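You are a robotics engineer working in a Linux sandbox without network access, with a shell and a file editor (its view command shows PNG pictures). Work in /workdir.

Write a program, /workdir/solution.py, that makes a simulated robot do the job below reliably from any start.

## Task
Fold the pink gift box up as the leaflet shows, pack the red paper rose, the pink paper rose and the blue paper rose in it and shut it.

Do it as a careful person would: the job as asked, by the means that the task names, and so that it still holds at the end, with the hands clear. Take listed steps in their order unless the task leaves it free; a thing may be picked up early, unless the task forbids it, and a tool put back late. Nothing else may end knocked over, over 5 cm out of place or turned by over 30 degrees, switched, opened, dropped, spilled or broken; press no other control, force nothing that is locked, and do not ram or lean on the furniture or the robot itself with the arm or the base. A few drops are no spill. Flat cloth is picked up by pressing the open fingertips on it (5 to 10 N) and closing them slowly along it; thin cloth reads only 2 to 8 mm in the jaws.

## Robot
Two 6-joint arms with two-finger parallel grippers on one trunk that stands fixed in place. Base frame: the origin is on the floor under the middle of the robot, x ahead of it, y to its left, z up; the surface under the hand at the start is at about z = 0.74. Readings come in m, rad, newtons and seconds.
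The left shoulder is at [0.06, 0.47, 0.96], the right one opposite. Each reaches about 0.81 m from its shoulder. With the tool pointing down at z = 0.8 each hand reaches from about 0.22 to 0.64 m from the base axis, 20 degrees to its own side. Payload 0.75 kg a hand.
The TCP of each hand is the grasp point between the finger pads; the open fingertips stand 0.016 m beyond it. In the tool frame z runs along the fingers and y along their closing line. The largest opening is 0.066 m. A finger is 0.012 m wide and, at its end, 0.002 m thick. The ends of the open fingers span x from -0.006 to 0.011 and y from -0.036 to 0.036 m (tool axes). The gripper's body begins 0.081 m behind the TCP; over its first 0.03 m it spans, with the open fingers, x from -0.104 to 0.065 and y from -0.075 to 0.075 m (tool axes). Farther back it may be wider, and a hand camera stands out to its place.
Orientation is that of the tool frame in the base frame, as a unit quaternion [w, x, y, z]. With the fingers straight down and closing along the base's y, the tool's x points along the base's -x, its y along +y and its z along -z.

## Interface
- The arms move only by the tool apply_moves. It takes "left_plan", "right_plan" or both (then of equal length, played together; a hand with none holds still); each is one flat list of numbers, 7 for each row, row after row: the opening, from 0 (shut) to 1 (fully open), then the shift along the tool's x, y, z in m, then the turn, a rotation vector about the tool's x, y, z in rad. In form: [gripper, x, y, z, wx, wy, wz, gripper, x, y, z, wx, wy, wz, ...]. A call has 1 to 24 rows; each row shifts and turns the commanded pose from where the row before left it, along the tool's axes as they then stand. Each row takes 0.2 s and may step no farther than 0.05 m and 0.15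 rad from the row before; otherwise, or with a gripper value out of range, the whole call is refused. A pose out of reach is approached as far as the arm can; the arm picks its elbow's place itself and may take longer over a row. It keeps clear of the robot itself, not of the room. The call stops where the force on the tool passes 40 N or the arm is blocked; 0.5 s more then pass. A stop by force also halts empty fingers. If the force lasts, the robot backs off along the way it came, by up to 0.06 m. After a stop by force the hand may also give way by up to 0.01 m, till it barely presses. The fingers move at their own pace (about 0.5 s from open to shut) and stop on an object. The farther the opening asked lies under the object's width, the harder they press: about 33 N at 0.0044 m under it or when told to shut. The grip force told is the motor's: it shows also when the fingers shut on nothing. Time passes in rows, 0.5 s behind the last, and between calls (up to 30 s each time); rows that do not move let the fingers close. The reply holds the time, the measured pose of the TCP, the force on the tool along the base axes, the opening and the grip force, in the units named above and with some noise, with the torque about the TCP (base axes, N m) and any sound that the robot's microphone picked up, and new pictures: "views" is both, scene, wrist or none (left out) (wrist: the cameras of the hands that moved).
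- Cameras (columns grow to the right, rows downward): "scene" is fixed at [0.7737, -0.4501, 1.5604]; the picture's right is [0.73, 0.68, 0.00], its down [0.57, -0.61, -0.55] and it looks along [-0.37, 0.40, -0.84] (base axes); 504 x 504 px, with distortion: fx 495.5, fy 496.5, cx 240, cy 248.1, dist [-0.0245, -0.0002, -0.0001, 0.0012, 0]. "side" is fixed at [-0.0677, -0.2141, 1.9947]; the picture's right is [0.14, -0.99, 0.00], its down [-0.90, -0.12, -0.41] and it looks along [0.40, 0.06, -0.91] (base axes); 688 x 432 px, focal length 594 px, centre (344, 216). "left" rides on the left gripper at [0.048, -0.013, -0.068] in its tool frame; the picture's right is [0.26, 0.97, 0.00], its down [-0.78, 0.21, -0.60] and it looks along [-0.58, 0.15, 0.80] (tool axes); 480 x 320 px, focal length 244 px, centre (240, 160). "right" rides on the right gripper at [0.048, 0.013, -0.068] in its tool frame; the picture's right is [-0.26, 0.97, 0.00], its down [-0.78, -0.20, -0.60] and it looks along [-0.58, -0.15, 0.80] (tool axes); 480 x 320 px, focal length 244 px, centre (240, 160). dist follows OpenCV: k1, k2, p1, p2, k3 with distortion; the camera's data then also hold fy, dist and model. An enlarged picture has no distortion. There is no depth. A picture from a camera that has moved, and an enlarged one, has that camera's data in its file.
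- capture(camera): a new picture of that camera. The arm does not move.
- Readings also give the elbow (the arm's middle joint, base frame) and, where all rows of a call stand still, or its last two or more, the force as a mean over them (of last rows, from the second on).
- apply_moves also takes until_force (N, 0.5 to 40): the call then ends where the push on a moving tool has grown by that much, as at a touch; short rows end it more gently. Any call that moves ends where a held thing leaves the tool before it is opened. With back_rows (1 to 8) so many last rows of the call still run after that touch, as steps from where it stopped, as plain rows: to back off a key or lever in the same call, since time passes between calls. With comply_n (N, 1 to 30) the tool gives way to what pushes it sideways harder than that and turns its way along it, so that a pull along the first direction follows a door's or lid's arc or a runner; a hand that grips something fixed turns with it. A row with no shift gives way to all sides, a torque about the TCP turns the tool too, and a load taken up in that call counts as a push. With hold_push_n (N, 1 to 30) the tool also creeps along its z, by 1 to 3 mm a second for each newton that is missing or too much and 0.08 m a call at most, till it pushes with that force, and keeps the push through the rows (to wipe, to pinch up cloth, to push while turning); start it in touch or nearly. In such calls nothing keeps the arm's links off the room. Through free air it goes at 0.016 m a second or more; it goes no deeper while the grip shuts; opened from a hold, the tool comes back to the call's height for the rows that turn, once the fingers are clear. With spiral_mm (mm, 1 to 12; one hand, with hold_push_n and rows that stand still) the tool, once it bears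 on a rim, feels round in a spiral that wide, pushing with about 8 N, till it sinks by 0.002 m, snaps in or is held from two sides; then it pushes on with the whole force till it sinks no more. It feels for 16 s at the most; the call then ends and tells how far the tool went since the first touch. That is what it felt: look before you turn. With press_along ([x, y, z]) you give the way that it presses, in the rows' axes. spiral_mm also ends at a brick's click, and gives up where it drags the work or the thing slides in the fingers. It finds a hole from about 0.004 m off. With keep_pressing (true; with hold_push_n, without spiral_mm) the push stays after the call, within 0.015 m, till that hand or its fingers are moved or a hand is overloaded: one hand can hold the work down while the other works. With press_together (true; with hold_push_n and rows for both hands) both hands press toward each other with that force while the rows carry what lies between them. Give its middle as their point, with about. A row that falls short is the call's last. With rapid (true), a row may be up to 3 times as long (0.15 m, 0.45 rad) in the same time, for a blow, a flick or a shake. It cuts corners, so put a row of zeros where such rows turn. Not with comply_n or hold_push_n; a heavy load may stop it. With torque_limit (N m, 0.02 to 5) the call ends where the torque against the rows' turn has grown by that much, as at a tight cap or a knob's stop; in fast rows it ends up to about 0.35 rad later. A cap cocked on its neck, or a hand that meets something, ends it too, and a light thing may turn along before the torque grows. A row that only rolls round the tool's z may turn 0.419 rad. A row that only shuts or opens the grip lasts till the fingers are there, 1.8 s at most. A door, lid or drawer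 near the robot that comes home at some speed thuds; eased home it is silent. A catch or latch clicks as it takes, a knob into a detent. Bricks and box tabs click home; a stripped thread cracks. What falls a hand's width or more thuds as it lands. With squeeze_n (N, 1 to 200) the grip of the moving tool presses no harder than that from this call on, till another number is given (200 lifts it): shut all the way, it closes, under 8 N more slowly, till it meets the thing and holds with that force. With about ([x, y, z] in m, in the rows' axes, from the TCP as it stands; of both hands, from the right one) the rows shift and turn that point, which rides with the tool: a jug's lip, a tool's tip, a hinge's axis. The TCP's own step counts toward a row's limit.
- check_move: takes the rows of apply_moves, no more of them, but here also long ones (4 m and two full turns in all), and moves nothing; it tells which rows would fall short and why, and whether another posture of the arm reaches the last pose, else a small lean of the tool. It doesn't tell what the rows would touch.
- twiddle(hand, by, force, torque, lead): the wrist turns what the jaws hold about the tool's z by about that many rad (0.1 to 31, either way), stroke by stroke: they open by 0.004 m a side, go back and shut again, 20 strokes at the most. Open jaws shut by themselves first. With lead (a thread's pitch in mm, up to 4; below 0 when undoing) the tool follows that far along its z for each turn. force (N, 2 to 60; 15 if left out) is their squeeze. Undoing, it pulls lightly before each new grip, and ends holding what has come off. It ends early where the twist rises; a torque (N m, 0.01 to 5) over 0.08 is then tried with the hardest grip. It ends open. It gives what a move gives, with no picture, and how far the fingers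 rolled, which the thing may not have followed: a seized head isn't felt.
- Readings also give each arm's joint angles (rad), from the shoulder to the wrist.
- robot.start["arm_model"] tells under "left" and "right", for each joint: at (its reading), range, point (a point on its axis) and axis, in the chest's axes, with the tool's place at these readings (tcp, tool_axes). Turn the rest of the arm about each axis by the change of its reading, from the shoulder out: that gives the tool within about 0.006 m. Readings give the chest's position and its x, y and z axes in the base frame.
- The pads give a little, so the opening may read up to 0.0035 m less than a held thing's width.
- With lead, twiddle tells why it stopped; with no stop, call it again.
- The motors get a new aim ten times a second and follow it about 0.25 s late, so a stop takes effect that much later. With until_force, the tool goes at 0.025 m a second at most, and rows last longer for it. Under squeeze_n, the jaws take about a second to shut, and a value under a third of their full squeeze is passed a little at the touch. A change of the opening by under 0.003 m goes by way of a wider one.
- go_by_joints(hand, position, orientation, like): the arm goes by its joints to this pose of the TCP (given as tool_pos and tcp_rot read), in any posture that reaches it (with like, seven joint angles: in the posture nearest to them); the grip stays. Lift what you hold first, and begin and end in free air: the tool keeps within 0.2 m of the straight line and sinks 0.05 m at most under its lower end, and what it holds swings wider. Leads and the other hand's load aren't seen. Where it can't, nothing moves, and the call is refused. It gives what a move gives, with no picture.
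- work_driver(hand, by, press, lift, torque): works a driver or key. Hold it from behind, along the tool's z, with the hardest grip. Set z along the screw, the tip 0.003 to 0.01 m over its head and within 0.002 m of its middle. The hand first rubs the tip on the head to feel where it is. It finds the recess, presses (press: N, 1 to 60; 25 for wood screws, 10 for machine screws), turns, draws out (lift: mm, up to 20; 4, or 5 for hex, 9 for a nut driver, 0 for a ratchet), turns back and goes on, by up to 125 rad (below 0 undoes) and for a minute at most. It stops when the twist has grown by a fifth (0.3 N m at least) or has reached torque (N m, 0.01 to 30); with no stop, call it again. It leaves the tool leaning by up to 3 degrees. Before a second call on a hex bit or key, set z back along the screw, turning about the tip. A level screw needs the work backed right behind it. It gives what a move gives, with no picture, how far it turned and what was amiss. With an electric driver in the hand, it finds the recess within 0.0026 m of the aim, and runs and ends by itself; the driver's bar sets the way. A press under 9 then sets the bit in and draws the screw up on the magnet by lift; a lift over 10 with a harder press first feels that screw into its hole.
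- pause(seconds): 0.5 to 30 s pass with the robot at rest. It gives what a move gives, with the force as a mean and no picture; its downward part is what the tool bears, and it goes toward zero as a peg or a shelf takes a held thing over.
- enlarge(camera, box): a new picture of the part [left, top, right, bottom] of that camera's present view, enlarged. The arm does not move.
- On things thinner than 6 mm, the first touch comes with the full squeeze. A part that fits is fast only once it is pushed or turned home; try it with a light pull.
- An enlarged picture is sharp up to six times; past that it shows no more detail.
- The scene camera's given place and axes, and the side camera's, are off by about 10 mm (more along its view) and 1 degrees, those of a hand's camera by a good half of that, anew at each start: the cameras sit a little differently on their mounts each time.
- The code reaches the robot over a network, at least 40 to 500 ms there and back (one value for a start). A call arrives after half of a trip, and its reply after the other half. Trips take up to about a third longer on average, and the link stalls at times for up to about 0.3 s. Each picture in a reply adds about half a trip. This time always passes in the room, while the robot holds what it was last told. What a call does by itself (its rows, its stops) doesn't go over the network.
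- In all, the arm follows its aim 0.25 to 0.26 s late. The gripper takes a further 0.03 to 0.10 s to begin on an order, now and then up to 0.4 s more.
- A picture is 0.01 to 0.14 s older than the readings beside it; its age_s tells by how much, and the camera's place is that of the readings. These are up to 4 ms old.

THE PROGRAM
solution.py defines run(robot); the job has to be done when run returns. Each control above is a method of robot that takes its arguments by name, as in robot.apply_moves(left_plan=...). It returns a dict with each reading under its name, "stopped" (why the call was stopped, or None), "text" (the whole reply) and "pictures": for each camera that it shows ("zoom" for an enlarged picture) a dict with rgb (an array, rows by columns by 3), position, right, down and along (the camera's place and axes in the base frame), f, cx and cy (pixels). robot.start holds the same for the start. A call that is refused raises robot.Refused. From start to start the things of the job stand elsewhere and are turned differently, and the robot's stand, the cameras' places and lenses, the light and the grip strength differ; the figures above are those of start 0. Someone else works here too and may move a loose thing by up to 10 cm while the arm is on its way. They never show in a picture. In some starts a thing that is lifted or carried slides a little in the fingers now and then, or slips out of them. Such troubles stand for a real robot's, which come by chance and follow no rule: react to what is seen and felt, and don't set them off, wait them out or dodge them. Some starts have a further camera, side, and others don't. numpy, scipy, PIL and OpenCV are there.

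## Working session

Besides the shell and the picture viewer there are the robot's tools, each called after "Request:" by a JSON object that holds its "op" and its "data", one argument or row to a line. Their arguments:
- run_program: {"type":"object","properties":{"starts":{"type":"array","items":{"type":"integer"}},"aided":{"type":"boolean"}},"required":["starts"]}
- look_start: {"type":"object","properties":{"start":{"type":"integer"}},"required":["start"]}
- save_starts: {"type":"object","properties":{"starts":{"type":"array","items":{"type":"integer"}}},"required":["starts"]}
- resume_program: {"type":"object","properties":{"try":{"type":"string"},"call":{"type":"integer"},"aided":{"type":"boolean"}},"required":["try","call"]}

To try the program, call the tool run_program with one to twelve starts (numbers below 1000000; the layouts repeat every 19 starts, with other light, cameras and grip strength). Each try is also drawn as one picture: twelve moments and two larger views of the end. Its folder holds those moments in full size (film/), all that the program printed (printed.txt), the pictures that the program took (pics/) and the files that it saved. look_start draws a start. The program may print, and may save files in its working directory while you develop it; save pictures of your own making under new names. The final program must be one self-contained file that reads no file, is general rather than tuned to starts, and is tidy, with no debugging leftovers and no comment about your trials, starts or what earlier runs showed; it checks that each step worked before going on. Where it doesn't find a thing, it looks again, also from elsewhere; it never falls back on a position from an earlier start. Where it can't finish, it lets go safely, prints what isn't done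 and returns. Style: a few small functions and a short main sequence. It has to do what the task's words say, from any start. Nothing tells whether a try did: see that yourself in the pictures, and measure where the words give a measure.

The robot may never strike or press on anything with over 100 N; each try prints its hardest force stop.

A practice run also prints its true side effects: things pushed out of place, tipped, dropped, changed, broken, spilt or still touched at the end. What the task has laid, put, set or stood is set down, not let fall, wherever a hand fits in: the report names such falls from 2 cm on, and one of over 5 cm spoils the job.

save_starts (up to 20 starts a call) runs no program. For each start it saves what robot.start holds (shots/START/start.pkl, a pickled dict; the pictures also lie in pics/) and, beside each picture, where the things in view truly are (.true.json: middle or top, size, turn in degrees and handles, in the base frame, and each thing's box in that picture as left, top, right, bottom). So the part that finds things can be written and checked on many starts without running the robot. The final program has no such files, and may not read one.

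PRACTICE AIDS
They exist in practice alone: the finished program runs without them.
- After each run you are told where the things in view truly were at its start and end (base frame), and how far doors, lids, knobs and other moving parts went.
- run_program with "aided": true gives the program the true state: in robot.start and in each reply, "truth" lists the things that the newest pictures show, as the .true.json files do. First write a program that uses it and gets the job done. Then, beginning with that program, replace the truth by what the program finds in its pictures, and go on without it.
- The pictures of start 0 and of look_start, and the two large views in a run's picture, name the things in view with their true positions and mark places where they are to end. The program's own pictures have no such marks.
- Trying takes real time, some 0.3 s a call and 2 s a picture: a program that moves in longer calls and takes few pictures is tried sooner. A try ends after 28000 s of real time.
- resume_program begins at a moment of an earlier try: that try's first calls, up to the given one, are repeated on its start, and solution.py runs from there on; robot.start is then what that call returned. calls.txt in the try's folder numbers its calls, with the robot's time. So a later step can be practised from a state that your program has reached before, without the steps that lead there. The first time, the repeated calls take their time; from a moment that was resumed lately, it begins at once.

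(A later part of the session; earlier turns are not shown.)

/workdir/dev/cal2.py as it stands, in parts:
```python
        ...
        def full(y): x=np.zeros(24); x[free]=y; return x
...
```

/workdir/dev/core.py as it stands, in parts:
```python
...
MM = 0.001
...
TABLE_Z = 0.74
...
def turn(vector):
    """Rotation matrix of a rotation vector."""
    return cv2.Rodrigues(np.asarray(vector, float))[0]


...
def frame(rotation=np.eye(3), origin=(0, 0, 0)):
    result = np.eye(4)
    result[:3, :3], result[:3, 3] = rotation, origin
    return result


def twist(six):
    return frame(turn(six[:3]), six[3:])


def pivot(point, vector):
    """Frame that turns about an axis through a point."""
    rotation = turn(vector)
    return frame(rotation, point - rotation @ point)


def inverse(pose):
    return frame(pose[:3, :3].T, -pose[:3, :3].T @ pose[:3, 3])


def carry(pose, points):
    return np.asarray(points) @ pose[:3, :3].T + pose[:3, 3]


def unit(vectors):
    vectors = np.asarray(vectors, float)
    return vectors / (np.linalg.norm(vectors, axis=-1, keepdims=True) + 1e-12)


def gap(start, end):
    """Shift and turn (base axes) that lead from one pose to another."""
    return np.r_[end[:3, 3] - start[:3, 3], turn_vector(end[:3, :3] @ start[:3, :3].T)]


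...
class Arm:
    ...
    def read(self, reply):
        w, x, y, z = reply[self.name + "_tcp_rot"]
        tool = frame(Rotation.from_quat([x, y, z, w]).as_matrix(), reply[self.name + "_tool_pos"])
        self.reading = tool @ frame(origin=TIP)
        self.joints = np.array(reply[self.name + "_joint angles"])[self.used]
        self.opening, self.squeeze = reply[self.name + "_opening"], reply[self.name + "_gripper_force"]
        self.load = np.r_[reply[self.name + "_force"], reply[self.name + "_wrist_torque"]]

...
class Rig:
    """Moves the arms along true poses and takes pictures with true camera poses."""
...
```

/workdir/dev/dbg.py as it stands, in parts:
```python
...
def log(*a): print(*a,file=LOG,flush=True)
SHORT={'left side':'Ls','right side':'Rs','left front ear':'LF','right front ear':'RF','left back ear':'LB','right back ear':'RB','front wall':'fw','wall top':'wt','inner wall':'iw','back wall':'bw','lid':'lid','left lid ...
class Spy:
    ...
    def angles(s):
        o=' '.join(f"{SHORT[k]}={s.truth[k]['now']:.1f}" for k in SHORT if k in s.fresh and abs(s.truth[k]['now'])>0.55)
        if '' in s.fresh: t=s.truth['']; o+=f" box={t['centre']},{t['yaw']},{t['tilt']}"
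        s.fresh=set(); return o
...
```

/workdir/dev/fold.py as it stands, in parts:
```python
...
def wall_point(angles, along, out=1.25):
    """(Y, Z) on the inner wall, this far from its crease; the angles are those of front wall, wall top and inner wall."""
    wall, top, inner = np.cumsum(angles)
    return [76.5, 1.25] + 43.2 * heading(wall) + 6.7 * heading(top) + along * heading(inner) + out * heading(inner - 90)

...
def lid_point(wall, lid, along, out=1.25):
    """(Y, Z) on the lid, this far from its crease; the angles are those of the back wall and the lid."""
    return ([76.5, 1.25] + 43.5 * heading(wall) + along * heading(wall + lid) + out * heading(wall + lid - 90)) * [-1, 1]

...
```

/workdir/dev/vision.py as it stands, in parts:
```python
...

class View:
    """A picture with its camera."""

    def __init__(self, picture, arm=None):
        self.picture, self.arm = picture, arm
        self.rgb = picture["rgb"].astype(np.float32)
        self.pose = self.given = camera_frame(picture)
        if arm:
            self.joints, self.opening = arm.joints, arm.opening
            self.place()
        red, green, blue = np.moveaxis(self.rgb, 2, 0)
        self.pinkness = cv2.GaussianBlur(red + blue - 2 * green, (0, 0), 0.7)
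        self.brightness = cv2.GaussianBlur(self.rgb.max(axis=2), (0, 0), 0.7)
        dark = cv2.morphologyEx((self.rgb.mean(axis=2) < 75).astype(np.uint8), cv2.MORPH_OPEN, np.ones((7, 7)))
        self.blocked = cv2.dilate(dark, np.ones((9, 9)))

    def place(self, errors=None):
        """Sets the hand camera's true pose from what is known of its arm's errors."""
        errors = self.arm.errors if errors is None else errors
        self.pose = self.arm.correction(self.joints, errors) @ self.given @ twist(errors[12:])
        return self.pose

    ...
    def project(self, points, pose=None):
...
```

View /workdir/tmp/a.png

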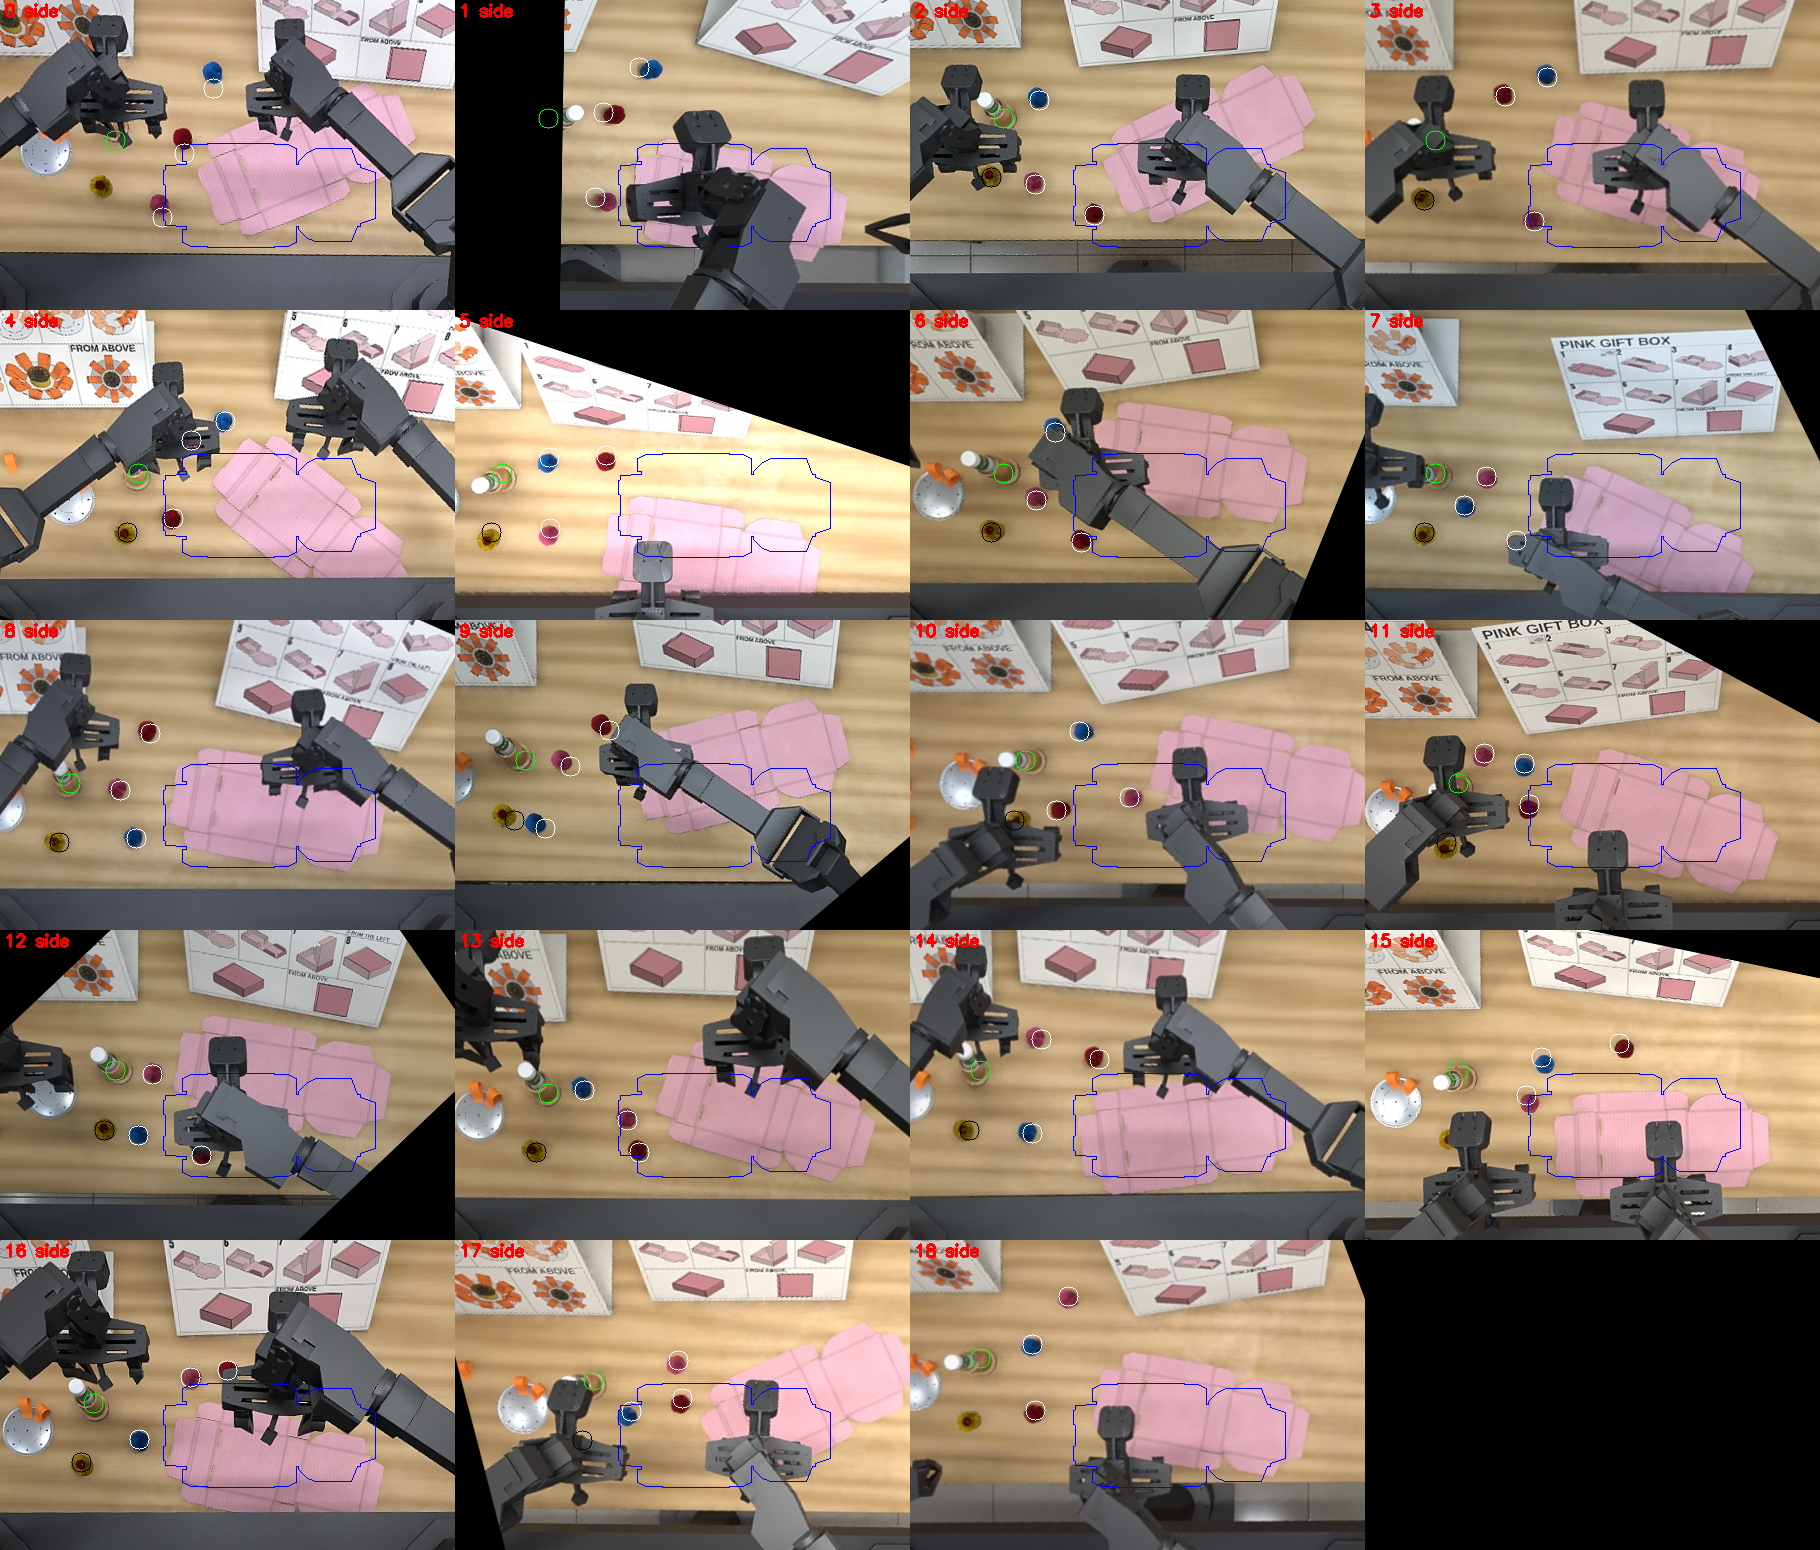

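```bash
cd /workdir
python3 - <<'E'
import pickle,numpy as np,cv2,glob
def load(f):
    f=open(f,'rb'); o=[]
    try:
        while True: o.append(pickle.load(f))
    except EOFError: return o
for f in sorted(glob.glob('runs/*/looks.pkl')): print(f,len(load(f)),end='; ')
L=load('runs/059_start1/looks.pkl')
pics=[L[0]['picture']['rgb'],L[-3]['picture']['rgb']]
for s,c in ((5,'right'),(7,'right'),(10,'right'),(13,'left')): pics.append(pickle.load(open(f'shots/{s}/start.pkl','rb'))['pictures'][c]['rgb'])
rows=[]
for p in pics:
    r,g,b=np.moveaxis(p.astype(np.float32),2,0); s=r+g+b+30
    f=(r+b-2*g)/s; w=(r-b)/s
    rows.append(np.hstack([p,np.dstack([np.clip(f*700+60,0,255)]*3).astype(np.uint8)]))
cv2.imwrite('tmp/a.png',np.vstack([np.hstack(rows[i:i+2]) for i in (0,2,4)])[...,::-1])
E
```

```text
runs/053_start1/looks.pkl 9; runs/054_start1/looks.pkl 1; runs/055_start1/looks.pkl 11; runs/056_start1/looks.pkl 0; runs/057_start1/looks.pkl 0; runs/057_start3/looks.pkl 0; runs/057_start5/looks.pkl 0; runs/058_start1/looks.pkl 12; runs/059_start1/looks.pkl 12; runs/060_start1/looks.pkl 3; runs/061_start1/looks.pkl 3; runs/062_start1/looks.pkl 0; 
```

View /workdir/tmp/a.png

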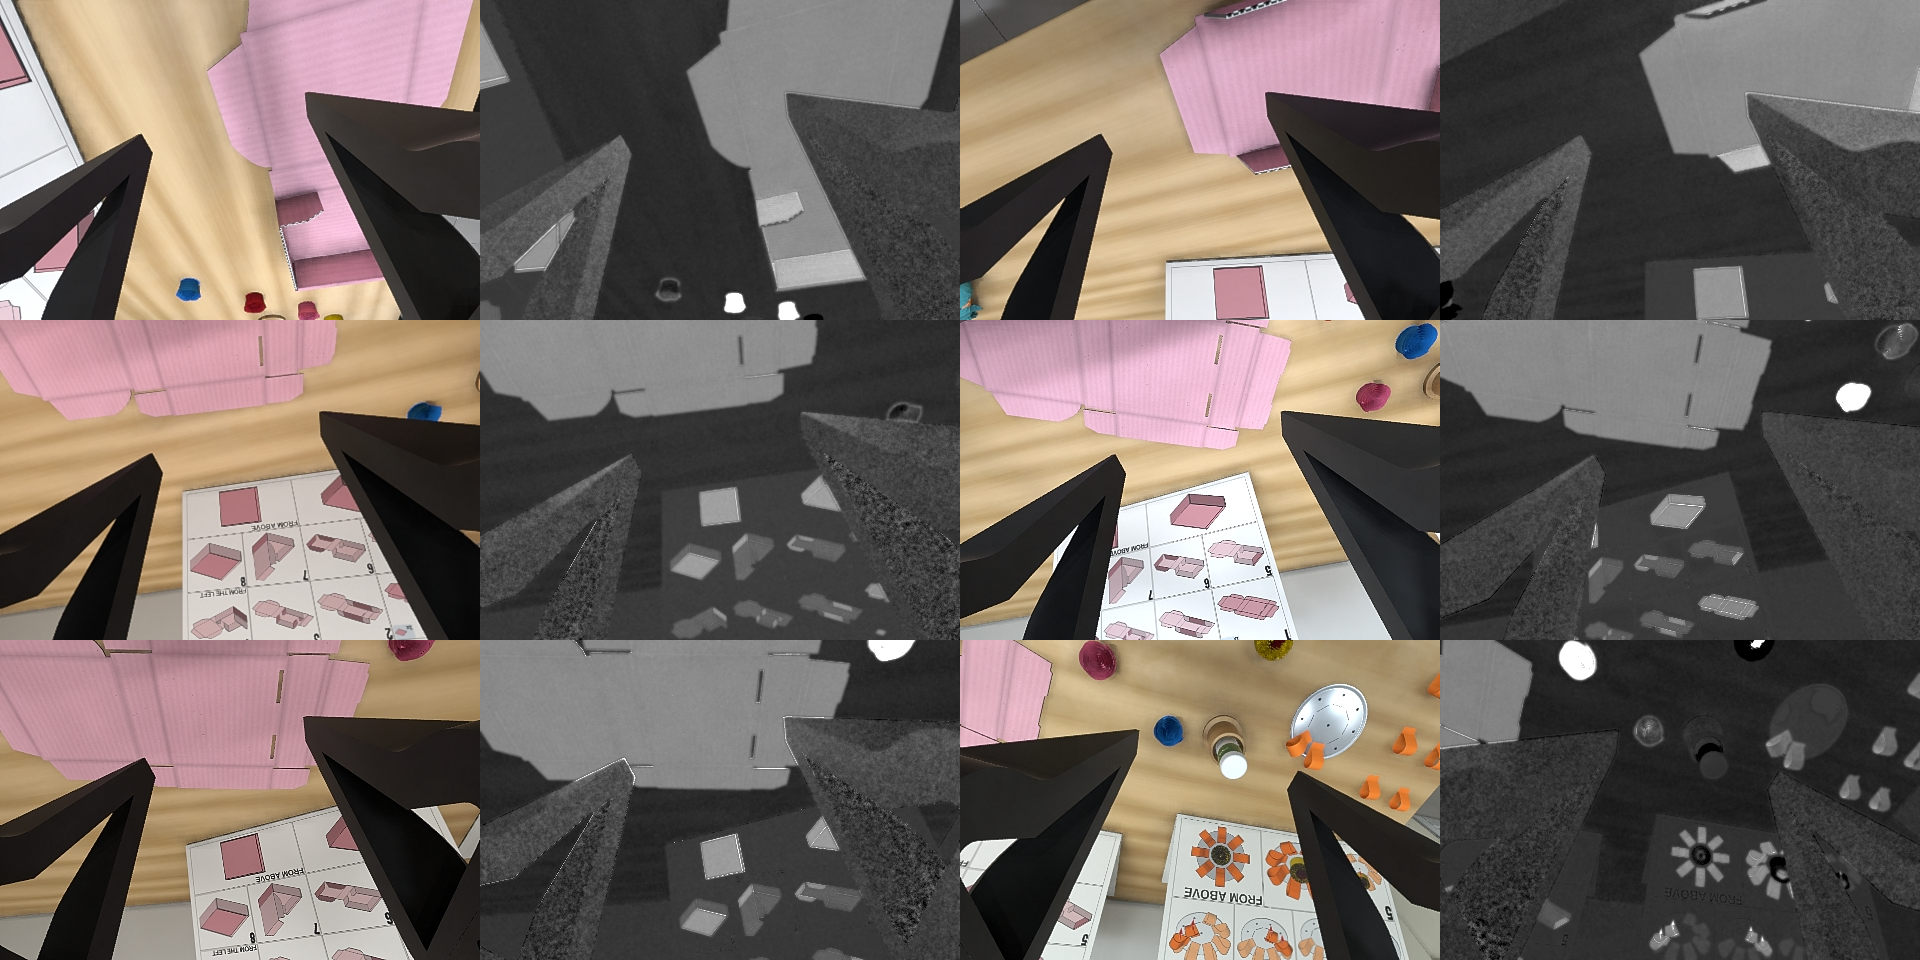

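```bash
cd /workdir && mkdir -p dev/old && cp dev/core.py dev/vision.py dev/flat.py dev/fold.py dev/dbg.py dev/old/ && ls runs/*/views.pkl; cat > dev/box.py <<'E'


# ---------------------------------------------------------------- the box
# Its frame: origin under the middle of the base, Y toward the front wall, X toward the "far" side. Lengths in mm.

def mirrored(half):
    return half + [(-x, y) for x, y in half[::-1]]


# name: (parent, middle of its crease, direction away from the crease in degrees, outline on the flat blank)
PANELS = {
    "base": (None, (0, 0), 0, mirrored([(71.5, 76.5), (71.5, -76.5)])),
    "front wall": ("base", (0, 76.5), 90, mirrored([(72.7, 119.7), (72.7, 76.5)])),
    "wall top": ("front wall", (0, 119.7), 90, mirrored([(69, 126.4), (69, 119.7)])),
    "inner wall": ("wall top", (0, 126.4), 90,
                   mirrored([(22, 166.9), (23.3, 169.6), (55, 169.6), (56.6, 166.9), (66, 166.9), (69, 126.4)])),
    "back wall": ("base", (0, -76.5), -90, mirrored([(72, -76.5), (72, -120)])),
    "lid": ("back wall", (0, -120), -90, mirrored([(68, -120), (68, -262.7)])),
    "flap": ("lid", (0, -262.7), -90, mirrored([(62, -262.7), (50.5, -296.9)])),
}
SIDES = {"far": 1, "near": -1}
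for side, sign in SIDES.items():
    for name, parent, (x, y), outward, outline in (
            ("side", "base", (71.5, 0), 90 - 90 * sign, [(71.5, 73.3), (114.7, 73.3), (114.7, -73.3), (71.5, -73.3)]),
            ("front ear", side + " side", (93, 73.3), 90, [(74.7, 73.3), (74.7, 128.6), (102.7, 128.6), (112.6, 108.7), (112.6, 73.3)]),
            ("back ear", side + " side", (93, -73.3), -90, [(75, -73.3), (75, -123.3), (102.6, -123.3), (112.8, -103.5), (112.8, -73.3)]),
            ("wing", "lid", (68, -203), 90 - 90 * sign,
             [(68, -126), (74, -127.2), (84.3, -134.7), (94, -147.2), (102.4, -164.6), (102.4, -242.3), (68, -255.5)])):
        PANELS[f"{side} {name}"] = parent, (sign * x, y), outward, [(sign * x, y) for x, y in outline]
CARD = 2.5


def heading(degrees):
    return np.array([np.cos(np.radians(degrees)), np.sin(np.radians(degrees))])


def planar(x, y, angle=0.0):
    return frame(turn([0, 0, angle]), (x, y, TABLE_Z))


def panel_frames(angles):
    """For each panel, the frame that takes it from the flat blank to its place (m)."""
    frames = {None: np.eye(4)}
    for name, (parent, point, outward, _) in PANELS.items():
        axis = np.r_[heading(outward - 90), 0]
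        frames[name] = frames[parent] @ pivot(np.r_[point, CARD / 2] * MM, axis * np.radians(angles[name]))
    return np.array([frames[name] for name in PANELS])


class Blank:
    """The card's faces and cut edges, to draw them as a camera would see them."""

    def __init__(self):
        outlines = [np.array(panel[3], float) for panel in PANELS.values()]
        self.map = np.full((600, 240), -1, np.int16)
        for index, outline in enumerate(outlines):
            cv2.fillPoly(self.map, [np.int32(8 * (outline + [120, 300]))], index, shift=3)
        self.faces = [(index, np.c_[outline, np.full(len(outline), z)] * MM)
                      for index, outline in enumerate(outlines) for z in (0, CARD)]
        cuts = []
        for index, outline in enumerate(outlines):
            for start, end in zip(outline, np.roll(outline, -1, 0)):
                out = unit(end - start)[::-1] * [1, -1] * np.sign(cv2.contourArea(np.float32(outline), True))
                stops = np.linspace(start, end, int(np.linalg.norm(end - start) / 10) + 2)
                cuts += [(index, np.array([[*a, 0], [*b, 0], [*b, CARD], [*a, CARD]]) * MM, [*out, 0])
                         for a, b in zip(stops, stops[1:]) if self.panel_at(((a + b) / 2 + 1.2 * out) * MM) < 0]
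        self.owners, self.cuts, self.normals = map(np.array, zip(*cuts))

    def panel_at(self, points):
        column, row = np.moveaxis(np.clip(np.rint(points[..., :2] / MM) + [120, 300], 0, [239, 599]).astype(int), -1, 0)
        return self.map[row, column]

    def placed_cuts(self, frames):
        return self.cuts @ frames[self.owners, :3, :3].transpose(0, 2, 1) + frames[self.owners, None, :3, 3]

    def cuts_in_sight(self, frames, eye):
        middles = self.placed_cuts(frames).mean(axis=1)
        seen = np.einsum("nij,nj,ni->n", frames[self.owners, :3, :3], self.normals, eye - middles) > 0
        for index, panel in enumerate(frames):
            start, ends = (carry(inverse(panel), points) - [0, 0, CARD / 2 * MM] for points in (eye, middles))
            share = start[2] / (start[2] - ends[:, 2] + 1e-9)
            seen &= ~((0 < share) & (share < 0.985) & (self.panel_at(start + share[:, None] * (ends - start)) == index))
        return seen

    def draw(self, view, camera, frames, shrink, cuts=None):
        """1 where the camera sees the card's pink faces. The camera's pose is in the box's frame."""
        fine = 3 if shrink == 1 else 4
        height, width = np.array(view.card.shape) // shrink
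        canvas = np.zeros((height * fine, width * fine), np.uint8)

        def pixels(points):
            return np.int32(np.clip((view.project(points, camera) + 0.5) * fine / shrink - 0.5, -9000, 9000) * 16)
        corners = pixels(np.concatenate([carry(frames[index], face) for index, face in self.faces]))
        for face in np.split(corners, np.cumsum([len(face) for _, face in self.faces])[:-1]):
            cv2.fillPoly(canvas, [face], 200, shift=4)
        for cut in pixels(self.placed_cuts(frames)[cuts]) if cuts is not None else ():
            cv2.fillConvexPoly(canvas, cut, 50, shift=4)
        return cv2.resize(canvas, (width, height), interpolation=cv2.INTER_AREA).astype(np.float32) / 200


BLANK = Blank()


class Match:
    """Compares a view with drawings of the box. The numbers are its place, the camera's error and the loose angles."""

    def __init__(self, view, place, angles, loose, play):
        self.view, self.angles, self.loose = view, angles, loose
        self.start = np.r_[place, np.zeros(6), [angles[name] for name in loose]]
        self.x = self.start.copy()
        self.spread = np.r_[0.1, 0.1, 1, np.repeat(play, 3), np.full(len(loose), 40)]
        levers = [{"back wall": 190, "lid": 140, "front wall": 70}.get(name, 40) for name in loose]
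        self.steps = 0.5 * np.r_[MM, MM, 1 / 150, np.full(3, 1 / 250), MM, MM, 2 * MM, np.degrees(1) / np.array(levers)]

    def scene(self, x):
        camera = inverse(planar(*x[:3])) @ self.view.pose @ twist(x[3:9])
        return camera, panel_frames({**self.angles, **dict(zip(self.loose, x[9:]))})

    def cuts(self, x, shrink):
        camera, frames = self.scene(x)
        return BLANK.cuts_in_sight(frames, camera[:3, 3]) if shrink <= 2 else None

    def misses(self, x, shrink, cuts):
        card, known = self.view.shrunk(shrink)
        drawn = BLANK.draw(self.view, *self.scene(x), shrink, cuts)
        return cv2.GaussianBlur(drawn * known - card, (0, 0), 1.1).ravel() * shrink

    def cost(self, x, shrink):
        return np.sum(self.misses(x, shrink, self.cuts(x, shrink)) ** 2) + np.sum(((x - self.start) / self.spread) ** 2)

    def refine(self, shrink, count=None):
        """Gauss-Newton steps on the first count numbers."""
        steps = np.diag(self.steps * shrink)[:count]
        for _ in range(8):
            cuts = self.cuts(self.x, shrink)
            slope = np.array([self.misses(self.x + step, shrink, cuts) - self.misses(self.x - step, shrink, cuts) for step in steps]) / 2
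            weights = steps / self.spread
            self.information = slope @ slope.T
            change = np.linalg.solve(self.information + weights @ weights.T,
                                     slope @ self.misses(self.x, shrink, cuts) + weights @ ((self.x - self.start) / self.spread))
            self.x = min((self.x - size * change @ steps for size in (0, 0.5, 1, 2, 4)), key=lambda x: self.cost(x, shrink))
            if np.abs(change).max() < 0.3:
                break

    def scan(self, shrink):
        """Tries every angle for each loose panel."""
        for index in range(9, len(self.x)):
            trials = [self.x + np.eye(len(self.x))[index] * (angle - self.x[index])
                      for angle in np.r_[self.x[index], np.arange(-20, 130, 5 * shrink * self.steps[index])]]
            self.x = min(trials, key=lambda x: self.cost(x, shrink))

    def solve(self):
        for shrink in (16, 8):
            self.refine(shrink, 3)
        for shrink in (4, 2):
            self.scan(shrink)
            self.refine(shrink)
        self.refine(1)
        return self

    def misfit(self):
        """The share of the card in view that the drawing does not explain."""
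        wrong = np.abs(self.misses(self.x, 2, self.cuts(self.x, 2))) > 0.8
        return (wrong.sum() + 1) / (self.view.shrunk(2)[0].sum() + 1)
E
python3 - <<'E'
s=open('/workdir/dev/vision.py').read()
a=s.index("        red, green, blue"); b=s.index("    def place(")
s=s[:a]+'''        red, green, blue = np.moveaxis(cv2.GaussianBlur(self.rgb, (0, 0), 0.5), 2, 0)
        total = red + green + blue + 30
        self.pink, self.warm = (red + blue - 2 * green) / total, (red - blue) / total
        self.brightness = np.maximum(red, np.maximum(green, blue))
        self.sort_pixels()

    def sort_pixels(self):
        """Marks the table, the card, and where it is known which of the two shows."""
        lit = self.brightness > 75
        self.table = lit & (self.warm > 0.08) & (self.warm < 0.32) & (self.pink < 0.02) & (self.pink > -0.12)
        card = lit & (self.pink > 0.05) & (self.pink < 0.3) & (self.warm > -0.04) & (self.warm < 0.2)
        other = cv2.dilate(thick(~self.table & ~card, 7), disc(7))
        _, parts = cv2.connectedComponents(1 - other)
        on_table = np.bincount(parts.ravel(), thick(self.table, 5).ravel()) > 100
        self.known = np.float32(on_table[parts] & (other == 0))
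        low, high = (np.median(np.r_[self.pink[mask & (self.known > 0)], usual]) for mask, usual in ((self.table, -0.03), (card, 0.12)))
        self.card = np.float32(np.clip((self.pink - low) / (high - low) * 1.2 - 0.1, 0, 1)) * self.known
        self.small = {}

    def shrunk(self, shrink):
        if shrink not in self.small:
            size = tuple(np.array(self.card.shape[::-1]) // shrink)
            self.small[shrink] = [cv2.resize(image, size, interpolation=cv2.INTER_AREA) for image in (self.card, self.known)]
        return self.small[shrink]

'''+s[b:]
s=s.replace('''class View:''','''def disc(size):
    return cv2.getStructuringElement(cv2.MORPH_ELLIPSE, (size, size))


def thick(mask, size):
    """The parts of a mask that are at least this wide."""
    return cv2.morphologyEx(np.uint8(mask), cv2.MORPH_OPEN, disc(size))


class View:''')
open('/workdir/dev/vision.py','w').write(s)
E
cat > dev/tt.py <<'E'
"""offline tracker tests"""
import pickle,glob,time,sys
for p in ('core','vision','box'): exec(open(f'/workdir/dev/{p}.py').read())
np.set_printoptions(precision=1,suppress=True,linewidth=200)
TRUE={'far side':'left side','near side':'right side','far front ear':'left front ear','near front ear':'right front ear','far back ear':'left back ear','near back ear':'right back ear','far wing':'left lid wing','near wing':'right lid wing','flap':'lid flap'}
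def load(f):
    f=open(f,'rb'); o=[]
    try:
        while True: o.append(pickle.load(f))
    except EOFError: return o
def mkview(d):
    v=View(d['picture']); v.pose=d['pose']; return v
def tangles(d): return {n:d['angles'].get(TRUE.get(n,n),0) for n in PANELS}
def overlay(m,x=None):
    x=m.x if x is None else x; v=m.view
    r=BLANK.draw(v,*m.scene(x),1,m.cuts(x,1))*v.known-v.card
    o=np.dstack([128+127*r,128+127*r*0+40*v.card-20,128-127*r])*(0.4+0.6*v.known[...,None])
    return np.hstack([v.rgb,o]).astype(np.uint8)
def tile(ims,cols=2,scale=1):
    ims=list(ims)
    while len(ims)%cols: ims.append(ims[0]*0)
    o=np.vstack([np.hstack(ims[i:i+cols]) for i in range(0,len(ims),cols)])[...,::-1]
    cv2.imwrite('/workdir/tmp/a.png',cv2.resize(o,None,fx=scale,fy=scale,interpolation=cv2.INTER_AREA))
E
cat > tmp/t.py <<'E'
exec(open('/workdir/dev/tt.py').read())
rng=np.random.default_rng(0); ims=[]
for d in load('runs/059_start1/looks.pkl')+load('runs/061_start1/looks.pkl'):
    v=mkview(d); A=tangles(d); name={v:k for k,v in TRUE.items()}[d['tag']]
    t=time.time(); m=Match(v,d['box']+rng.normal(size=3)*[.015,.015,.06],{**A,name:45},[name],(.004,.0015)).solve()
    print(name,A[name],m.x[9:],(m.x[:3]-d['box'])*[1e3,1e3,57.3],m.x[3:9]*np.repeat([57.3,1e3],3),f'{m.misfit():.4f} {time.time()-t:.1f}s'); ims.append(overlay(m))
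tile(ims[1::3][:4])
E
python3 tmp/t.py
```

```text
runs/008_start8/views.pkl
runs/009_start8/views.pkl
runs/019_start1/views.pkl
runs/020_start1/views.pkl
far wing 0.2 [-1.8] [-1.3 -1.  -0.1] [-0.   0.1  0.1 -0.1  0.4 -1.4] 0.0001 1.1s
far wing 23.0 [24.6] [-2.6  0.6  0.5] [-0.1  0.1  0.1  0.7  1.1 -0.4] 0.0001 1.0s
far wing 61.6 [64.] [-1.6 -0.3  0.3] [-0.2  0.1  0.  -0.3 -0.1 -1.2] 0.0001 1.2s
far wing 90.6 [81.6] [ -2.9 -22.7  -1.4] [ 0.4 -0.1 -0.1 -1.1 -2.2  3.2] 0.0032 1.0s
near wing 0.8 [-2.] [-1.8  1.3  0.2] [-0.2  0.   0.1  1.1  0.8 -0.5] 0.0001 1.1s
near wing 11.2 [10.8] [-2.1  0.8  0.5] [-0.2  0.1  0.1  0.5  0.2 -0.5] 0.0001 1.1s
near wing 27.8 [28.8] [-0.6  1.4  0.1] [-0.3  0.1  0.  -0.1  0.7  0.2] 0.0001 1.1s
near wing 83.9 [86.2] [ 0.1 -1.   0.3] [-0.1 -0.2 -0.  -0.4  0.2 -1.2] 0.0001 1.1s
near wing 90.8 [92.8] [ 1.3 -1.6  0. ] [ 0.  -0.   0.  -2.3  0.6 -1.6] 0.0001 1.1s
flap 1.4 [0.9] [ 3.3 -2.6 -0.5] [-0.4 -0.1  0.  -0.3  0.6 -1.3] 0.0001 1.1s
flap 35.7 [36.1] [ 2.8 -3.3 -0.1] [-0.6  0.   0.2 -1.9  1.2 -1.1] 0.0001 1.1s
flap 48.4 [49.5] [ 3.3 -2.1 -0.4] [-0.4 -0.   0.2 -0.4  0.4 -1.9] 0.0001 1.1s
flap 48.4 [50.] [ 2.6 -1.1 -0.3] [-0.5  0.   0.2  0.1  0.2 -2. ] 0.0001 0.9s
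flap 48.4 [49.6] [ 3.6 -2.6 -0.5] [-0.4 -0.   0.2 -0.8  1.  -0.6] 0.0001 1.1s
flap 60.1 [61.7] [ 1.4 -2.5 -0.5] [-0.3 -0.   0.1 -0.9  0.7 -1.8] 0.0001 1.1s
```

View /workdir/tmp/a.png

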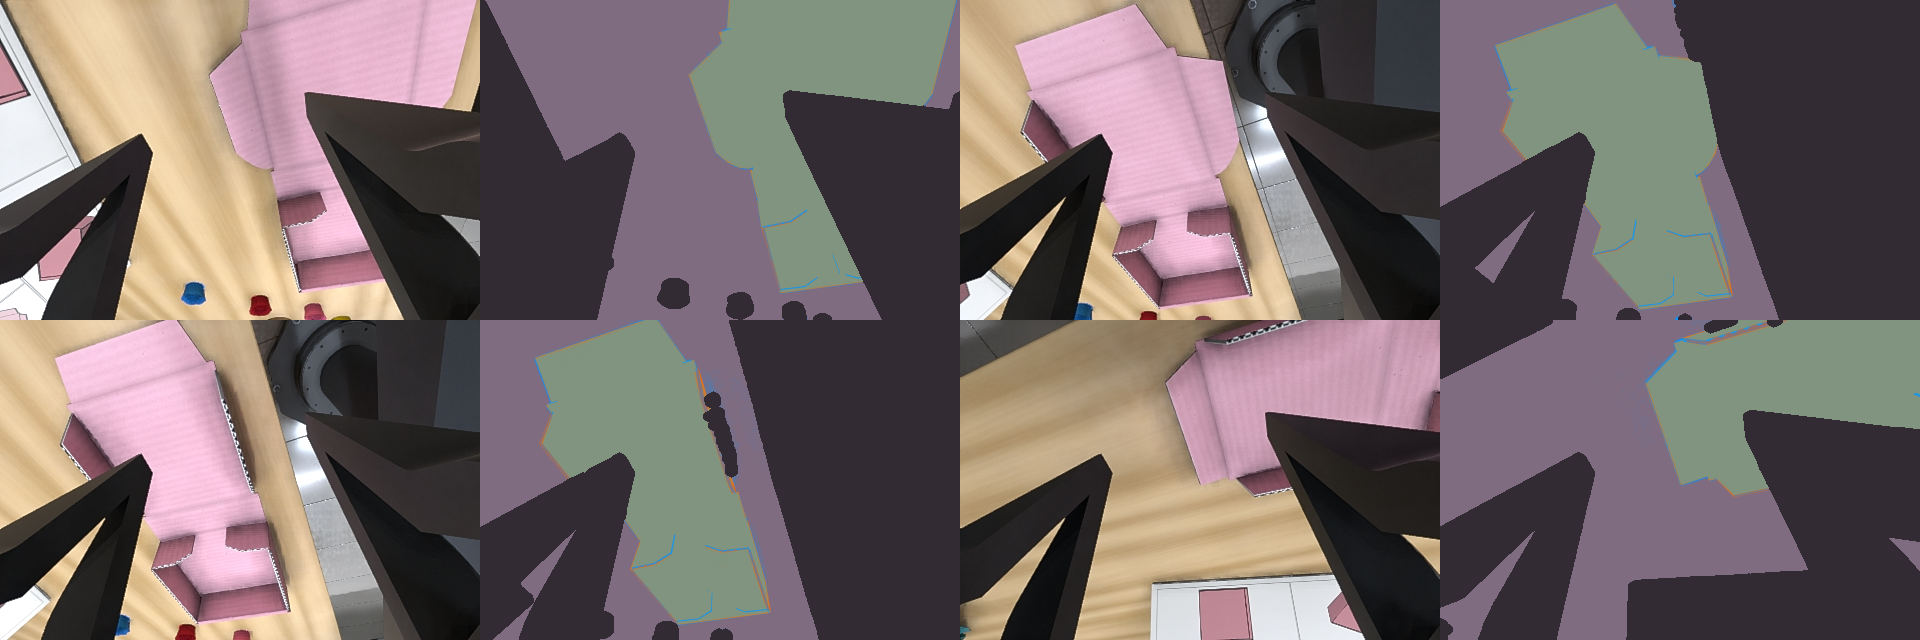

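```bash
cd /workdir && cat > tmp/t.py <<'E'
exec(open('/workdir/dev/tt.py').read())
import json
np.set_printoptions(precision=2,suppress=True,linewidth=200)
log=lambda *a:0
G=dict(globals()); exec(open('dev/old/vision.py').read(),G); exec(open('dev/old/flat.py').read(),G)
for r,s,pl in (('020_start1',1,(.354,-.061,np.radians(-9))),('009_start8',8,(.371,-.074,np.radians(-10)))):
    st=pickle.load(open(f'shots/{s}/start.pkl','rb'))
    class R: start=st
    raw=pickle.load(open(f'runs/{r}/views.pkl','rb'))
    if len(raw[0])!=4: print('skip',len(raw[0])); continue
    def mk(V,rig):
        o=[]
        for p,h,j,op in raw:
            a=rig.arms[h]; a.joints,a.opening=j,op; o.append(V(p,a))
        return o
    rig=Rig(R); old=mk(G['View'],rig); t=time.time(); print(G['calibrate_arms'](rig,old,np.array(pl)),time.time()-t)
    place=G['calibrate_arms'](rig,old,np.array(pl))[0]
    for vo,v in zip(old,mk(View,rig)):
        got=G['measure_camera'](vo,planar(*place))
        m=Match(v,place+[.02,-.02,.05],dict.fromkeys(PANELS,0),[],(.05,.03)).solve(); cam=m.scene(m.x)[0]
        g=gap(got[0],cam) if got else np.zeros(6); c=gap(inverse(planar(*place))@v.pose,cam)
        print(v.arm.name,'vs edges',g[:3]*1e3,g[3:]*57.3,' vs calib',c[:3]*1e3,c[3:]*57.3,round(m.misfit(),4))
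E
python3 tmp/t.py
```

```text
(array([ 0.36, -0.06, -0.16]), np.float64(0.6698460527583983), np.float64(2.442499293409011)) 2.4676101207733154
left vs edges [ 1.49 -2.1   2.95] [ 0.34  0.29 -0.  ]  vs calib [ 2.8  -3.44  3.33] [0.4  0.46 0.08] 0.0001
left vs edges [-0.21 -0.35 -0.19] [-0.01 -0.17 -0.01]  vs calib [-1.   -0.1  -0.08] [-0.04 -0.16 -0.01] 0.0342
left vs edges [ 1.05 -0.23 -0.3 ] [-0.08  0.09 -0.09]  vs calib [ 0.44 -0.17 -0.08] [-0.11  0.06 -0.1 ] 0.0001
left vs edges [-1.48 -0.22 -0.05] [ 0.02 -0.27  0.13]  vs calib [-1.65  0.77 -0.31] [-0.02 -0.24  0.11] 0.0018
left vs edges [ 0.28  0.02 -0.48] [-0.05 -0.03 -0.02]  vs calib [-0.47 -0.64  0.82] [ 0.1  -0.07  0.03] 0.003
left vs edges [-0.08 -0.98  1.13] [0.16 0.06 0.26]  vs calib [1.63 0.21 2.25] [-0.03  0.38  0.14] 0.0015
left vs edges [-2.73  1.37 -3.01] [-0.13 -0.77 -0.15]  vs calib [-1.43  0.36 -2.14] [-0.11 -0.53 -0.08] 0.0059
right vs edges [ 4.13 -1.65  0.08] [0.27 0.52 0.09]  vs calib [ 3.33 -0.47 -0.59] [0.18 0.44 0.05] 0.0009
right vs edges [ 0.09 -0.37  0.31] [ 0.05  0.04 -0.05]  vs calib [ 0.38 -0.23  0.69] [-0.02  0.09 -0.07] 0.0018
right vs edges [ 0.29 -0.25 -0.31] [ 0.11 -0.03  0.09]  vs calib [ 0.5  -0.54 -0.23] [0.17 0.04 0.04] 0.0001
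right vs edges [0.26 1.18 0.91] [-0.07  0.05 -0.02]  vs calib [ 1.47 -0.22  0.78] [0.01 0.21 0.03] 0.0001
right vs edges [-0.01 -0.07  0.96] [-0.04  0.1  -0.05]  vs calib [-0.35  0.14  1.5 ] [-0.11  0.05 -0.12] 0.0017
right vs edges [ 5.14 -3.84  2.39] [0.64 1.   0.51]  vs calib [ 4.33 -3.78  2.06] [0.63 0.87 0.53] 0.0038
right vs edges [4.71 2.79 1.37] [-0.41  0.8  -0.5 ]  vs calib [ 1.25  0.17 -0.5 ] [-0.07  0.11 -0.06] 0.0001
(array([ 0.37, -0.07, -0.17]), np.float64(0.6437274268466235), np.float64(2.561810383736083)) 4.3464953899383545
left vs edges [ 2.88 -2.15  3.93] [0.3  0.65 0.03]  vs calib [ 2.61 -2.11  2.99] [0.28 0.52 0.01] 0.0001
left vs edges [-2.08 -0.02 -0.02] [ 0.02 -0.49 -0.03]  vs calib [-2.37 -0.39  0.29] [ 0.03 -0.59 -0.04] 0.0001
left vs edges [ 0.3  -0.3   0.21] [ 0.03  0.02 -0.05]  vs calib [ 0.32 -0.23  0.49] [ 0.04 -0.    0.03] 0.0009
left vs edges [-0.33 -0.6   0.32] [ 0.08 -0.08 -0.01]  vs calib [-0.19 -1.22  0.81] [ 0.12  0.01 -0.04] 0.0004
left vs edges [-1.5  -0.93  1.16] [ 0.17 -0.09  0.16]  vs calib [-0.18  0.    0.05] [ 0.02 -0.07  0.02] 0.0036
left vs edges [-0.4   0.58 -0.69] [-0.23 -0.19 -0.05]  vs calib [-0.85  1.25 -0.72] [-0.32 -0.14 -0.09] 0.0019
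left vs edges [ 0.48 -0.7   1.02] [0.08 0.19 0.11]  vs calib [ 0.3  -0.24  0.24] [0.05 0.14 0.14] 0.0089
right vs edges [ 1.96 -0.09  0.99] [-0.    0.3   0.07]  vs calib [1.57 1.35 0.75] [-0.15  0.27  0.02] 0.0001
right vs edges [-0.28  0.13  0.65] [-0.09 -0.06 -0.01]  vs calib [-0.19 -0.12  1.08] [-0.13 -0.02 -0.02] 0.0011
right vs edges [-0.87  0.31 -0.34] [ 0.06 -0.2  -0.03]  vs calib [-0.62 -0.51 -0.19] [ 0.09 -0.07 -0.07] 0.001
right vs edges [-0.29 -0.2  -0.24] [ 0.1  -0.04 -0.01]  vs calib [ 1.24 -1.33 -0.51] [0.19 0.21 0.05] 0.0015
right vs edges [ 0.83 -0.76 -1.27] [ 0.2  -0.11  0.22]  vs calib [ 0.88 -0.72 -1.24] [ 0.17 -0.2   0.25] 0.0015
right vs edges [ 0.91 -0.18  0.5 ] [0.06 0.18 0.02]  vs calib [0.71 0.61 0.26] [ 0.07  0.14 -0.03] 0.0001
right vs edges [1.66 1.19 0.69] [-0.16  0.28 -0.2 ]  vs calib [ 0.02 -0.33 -0.12] [0.11 0.04 0.14] 0.0001
```

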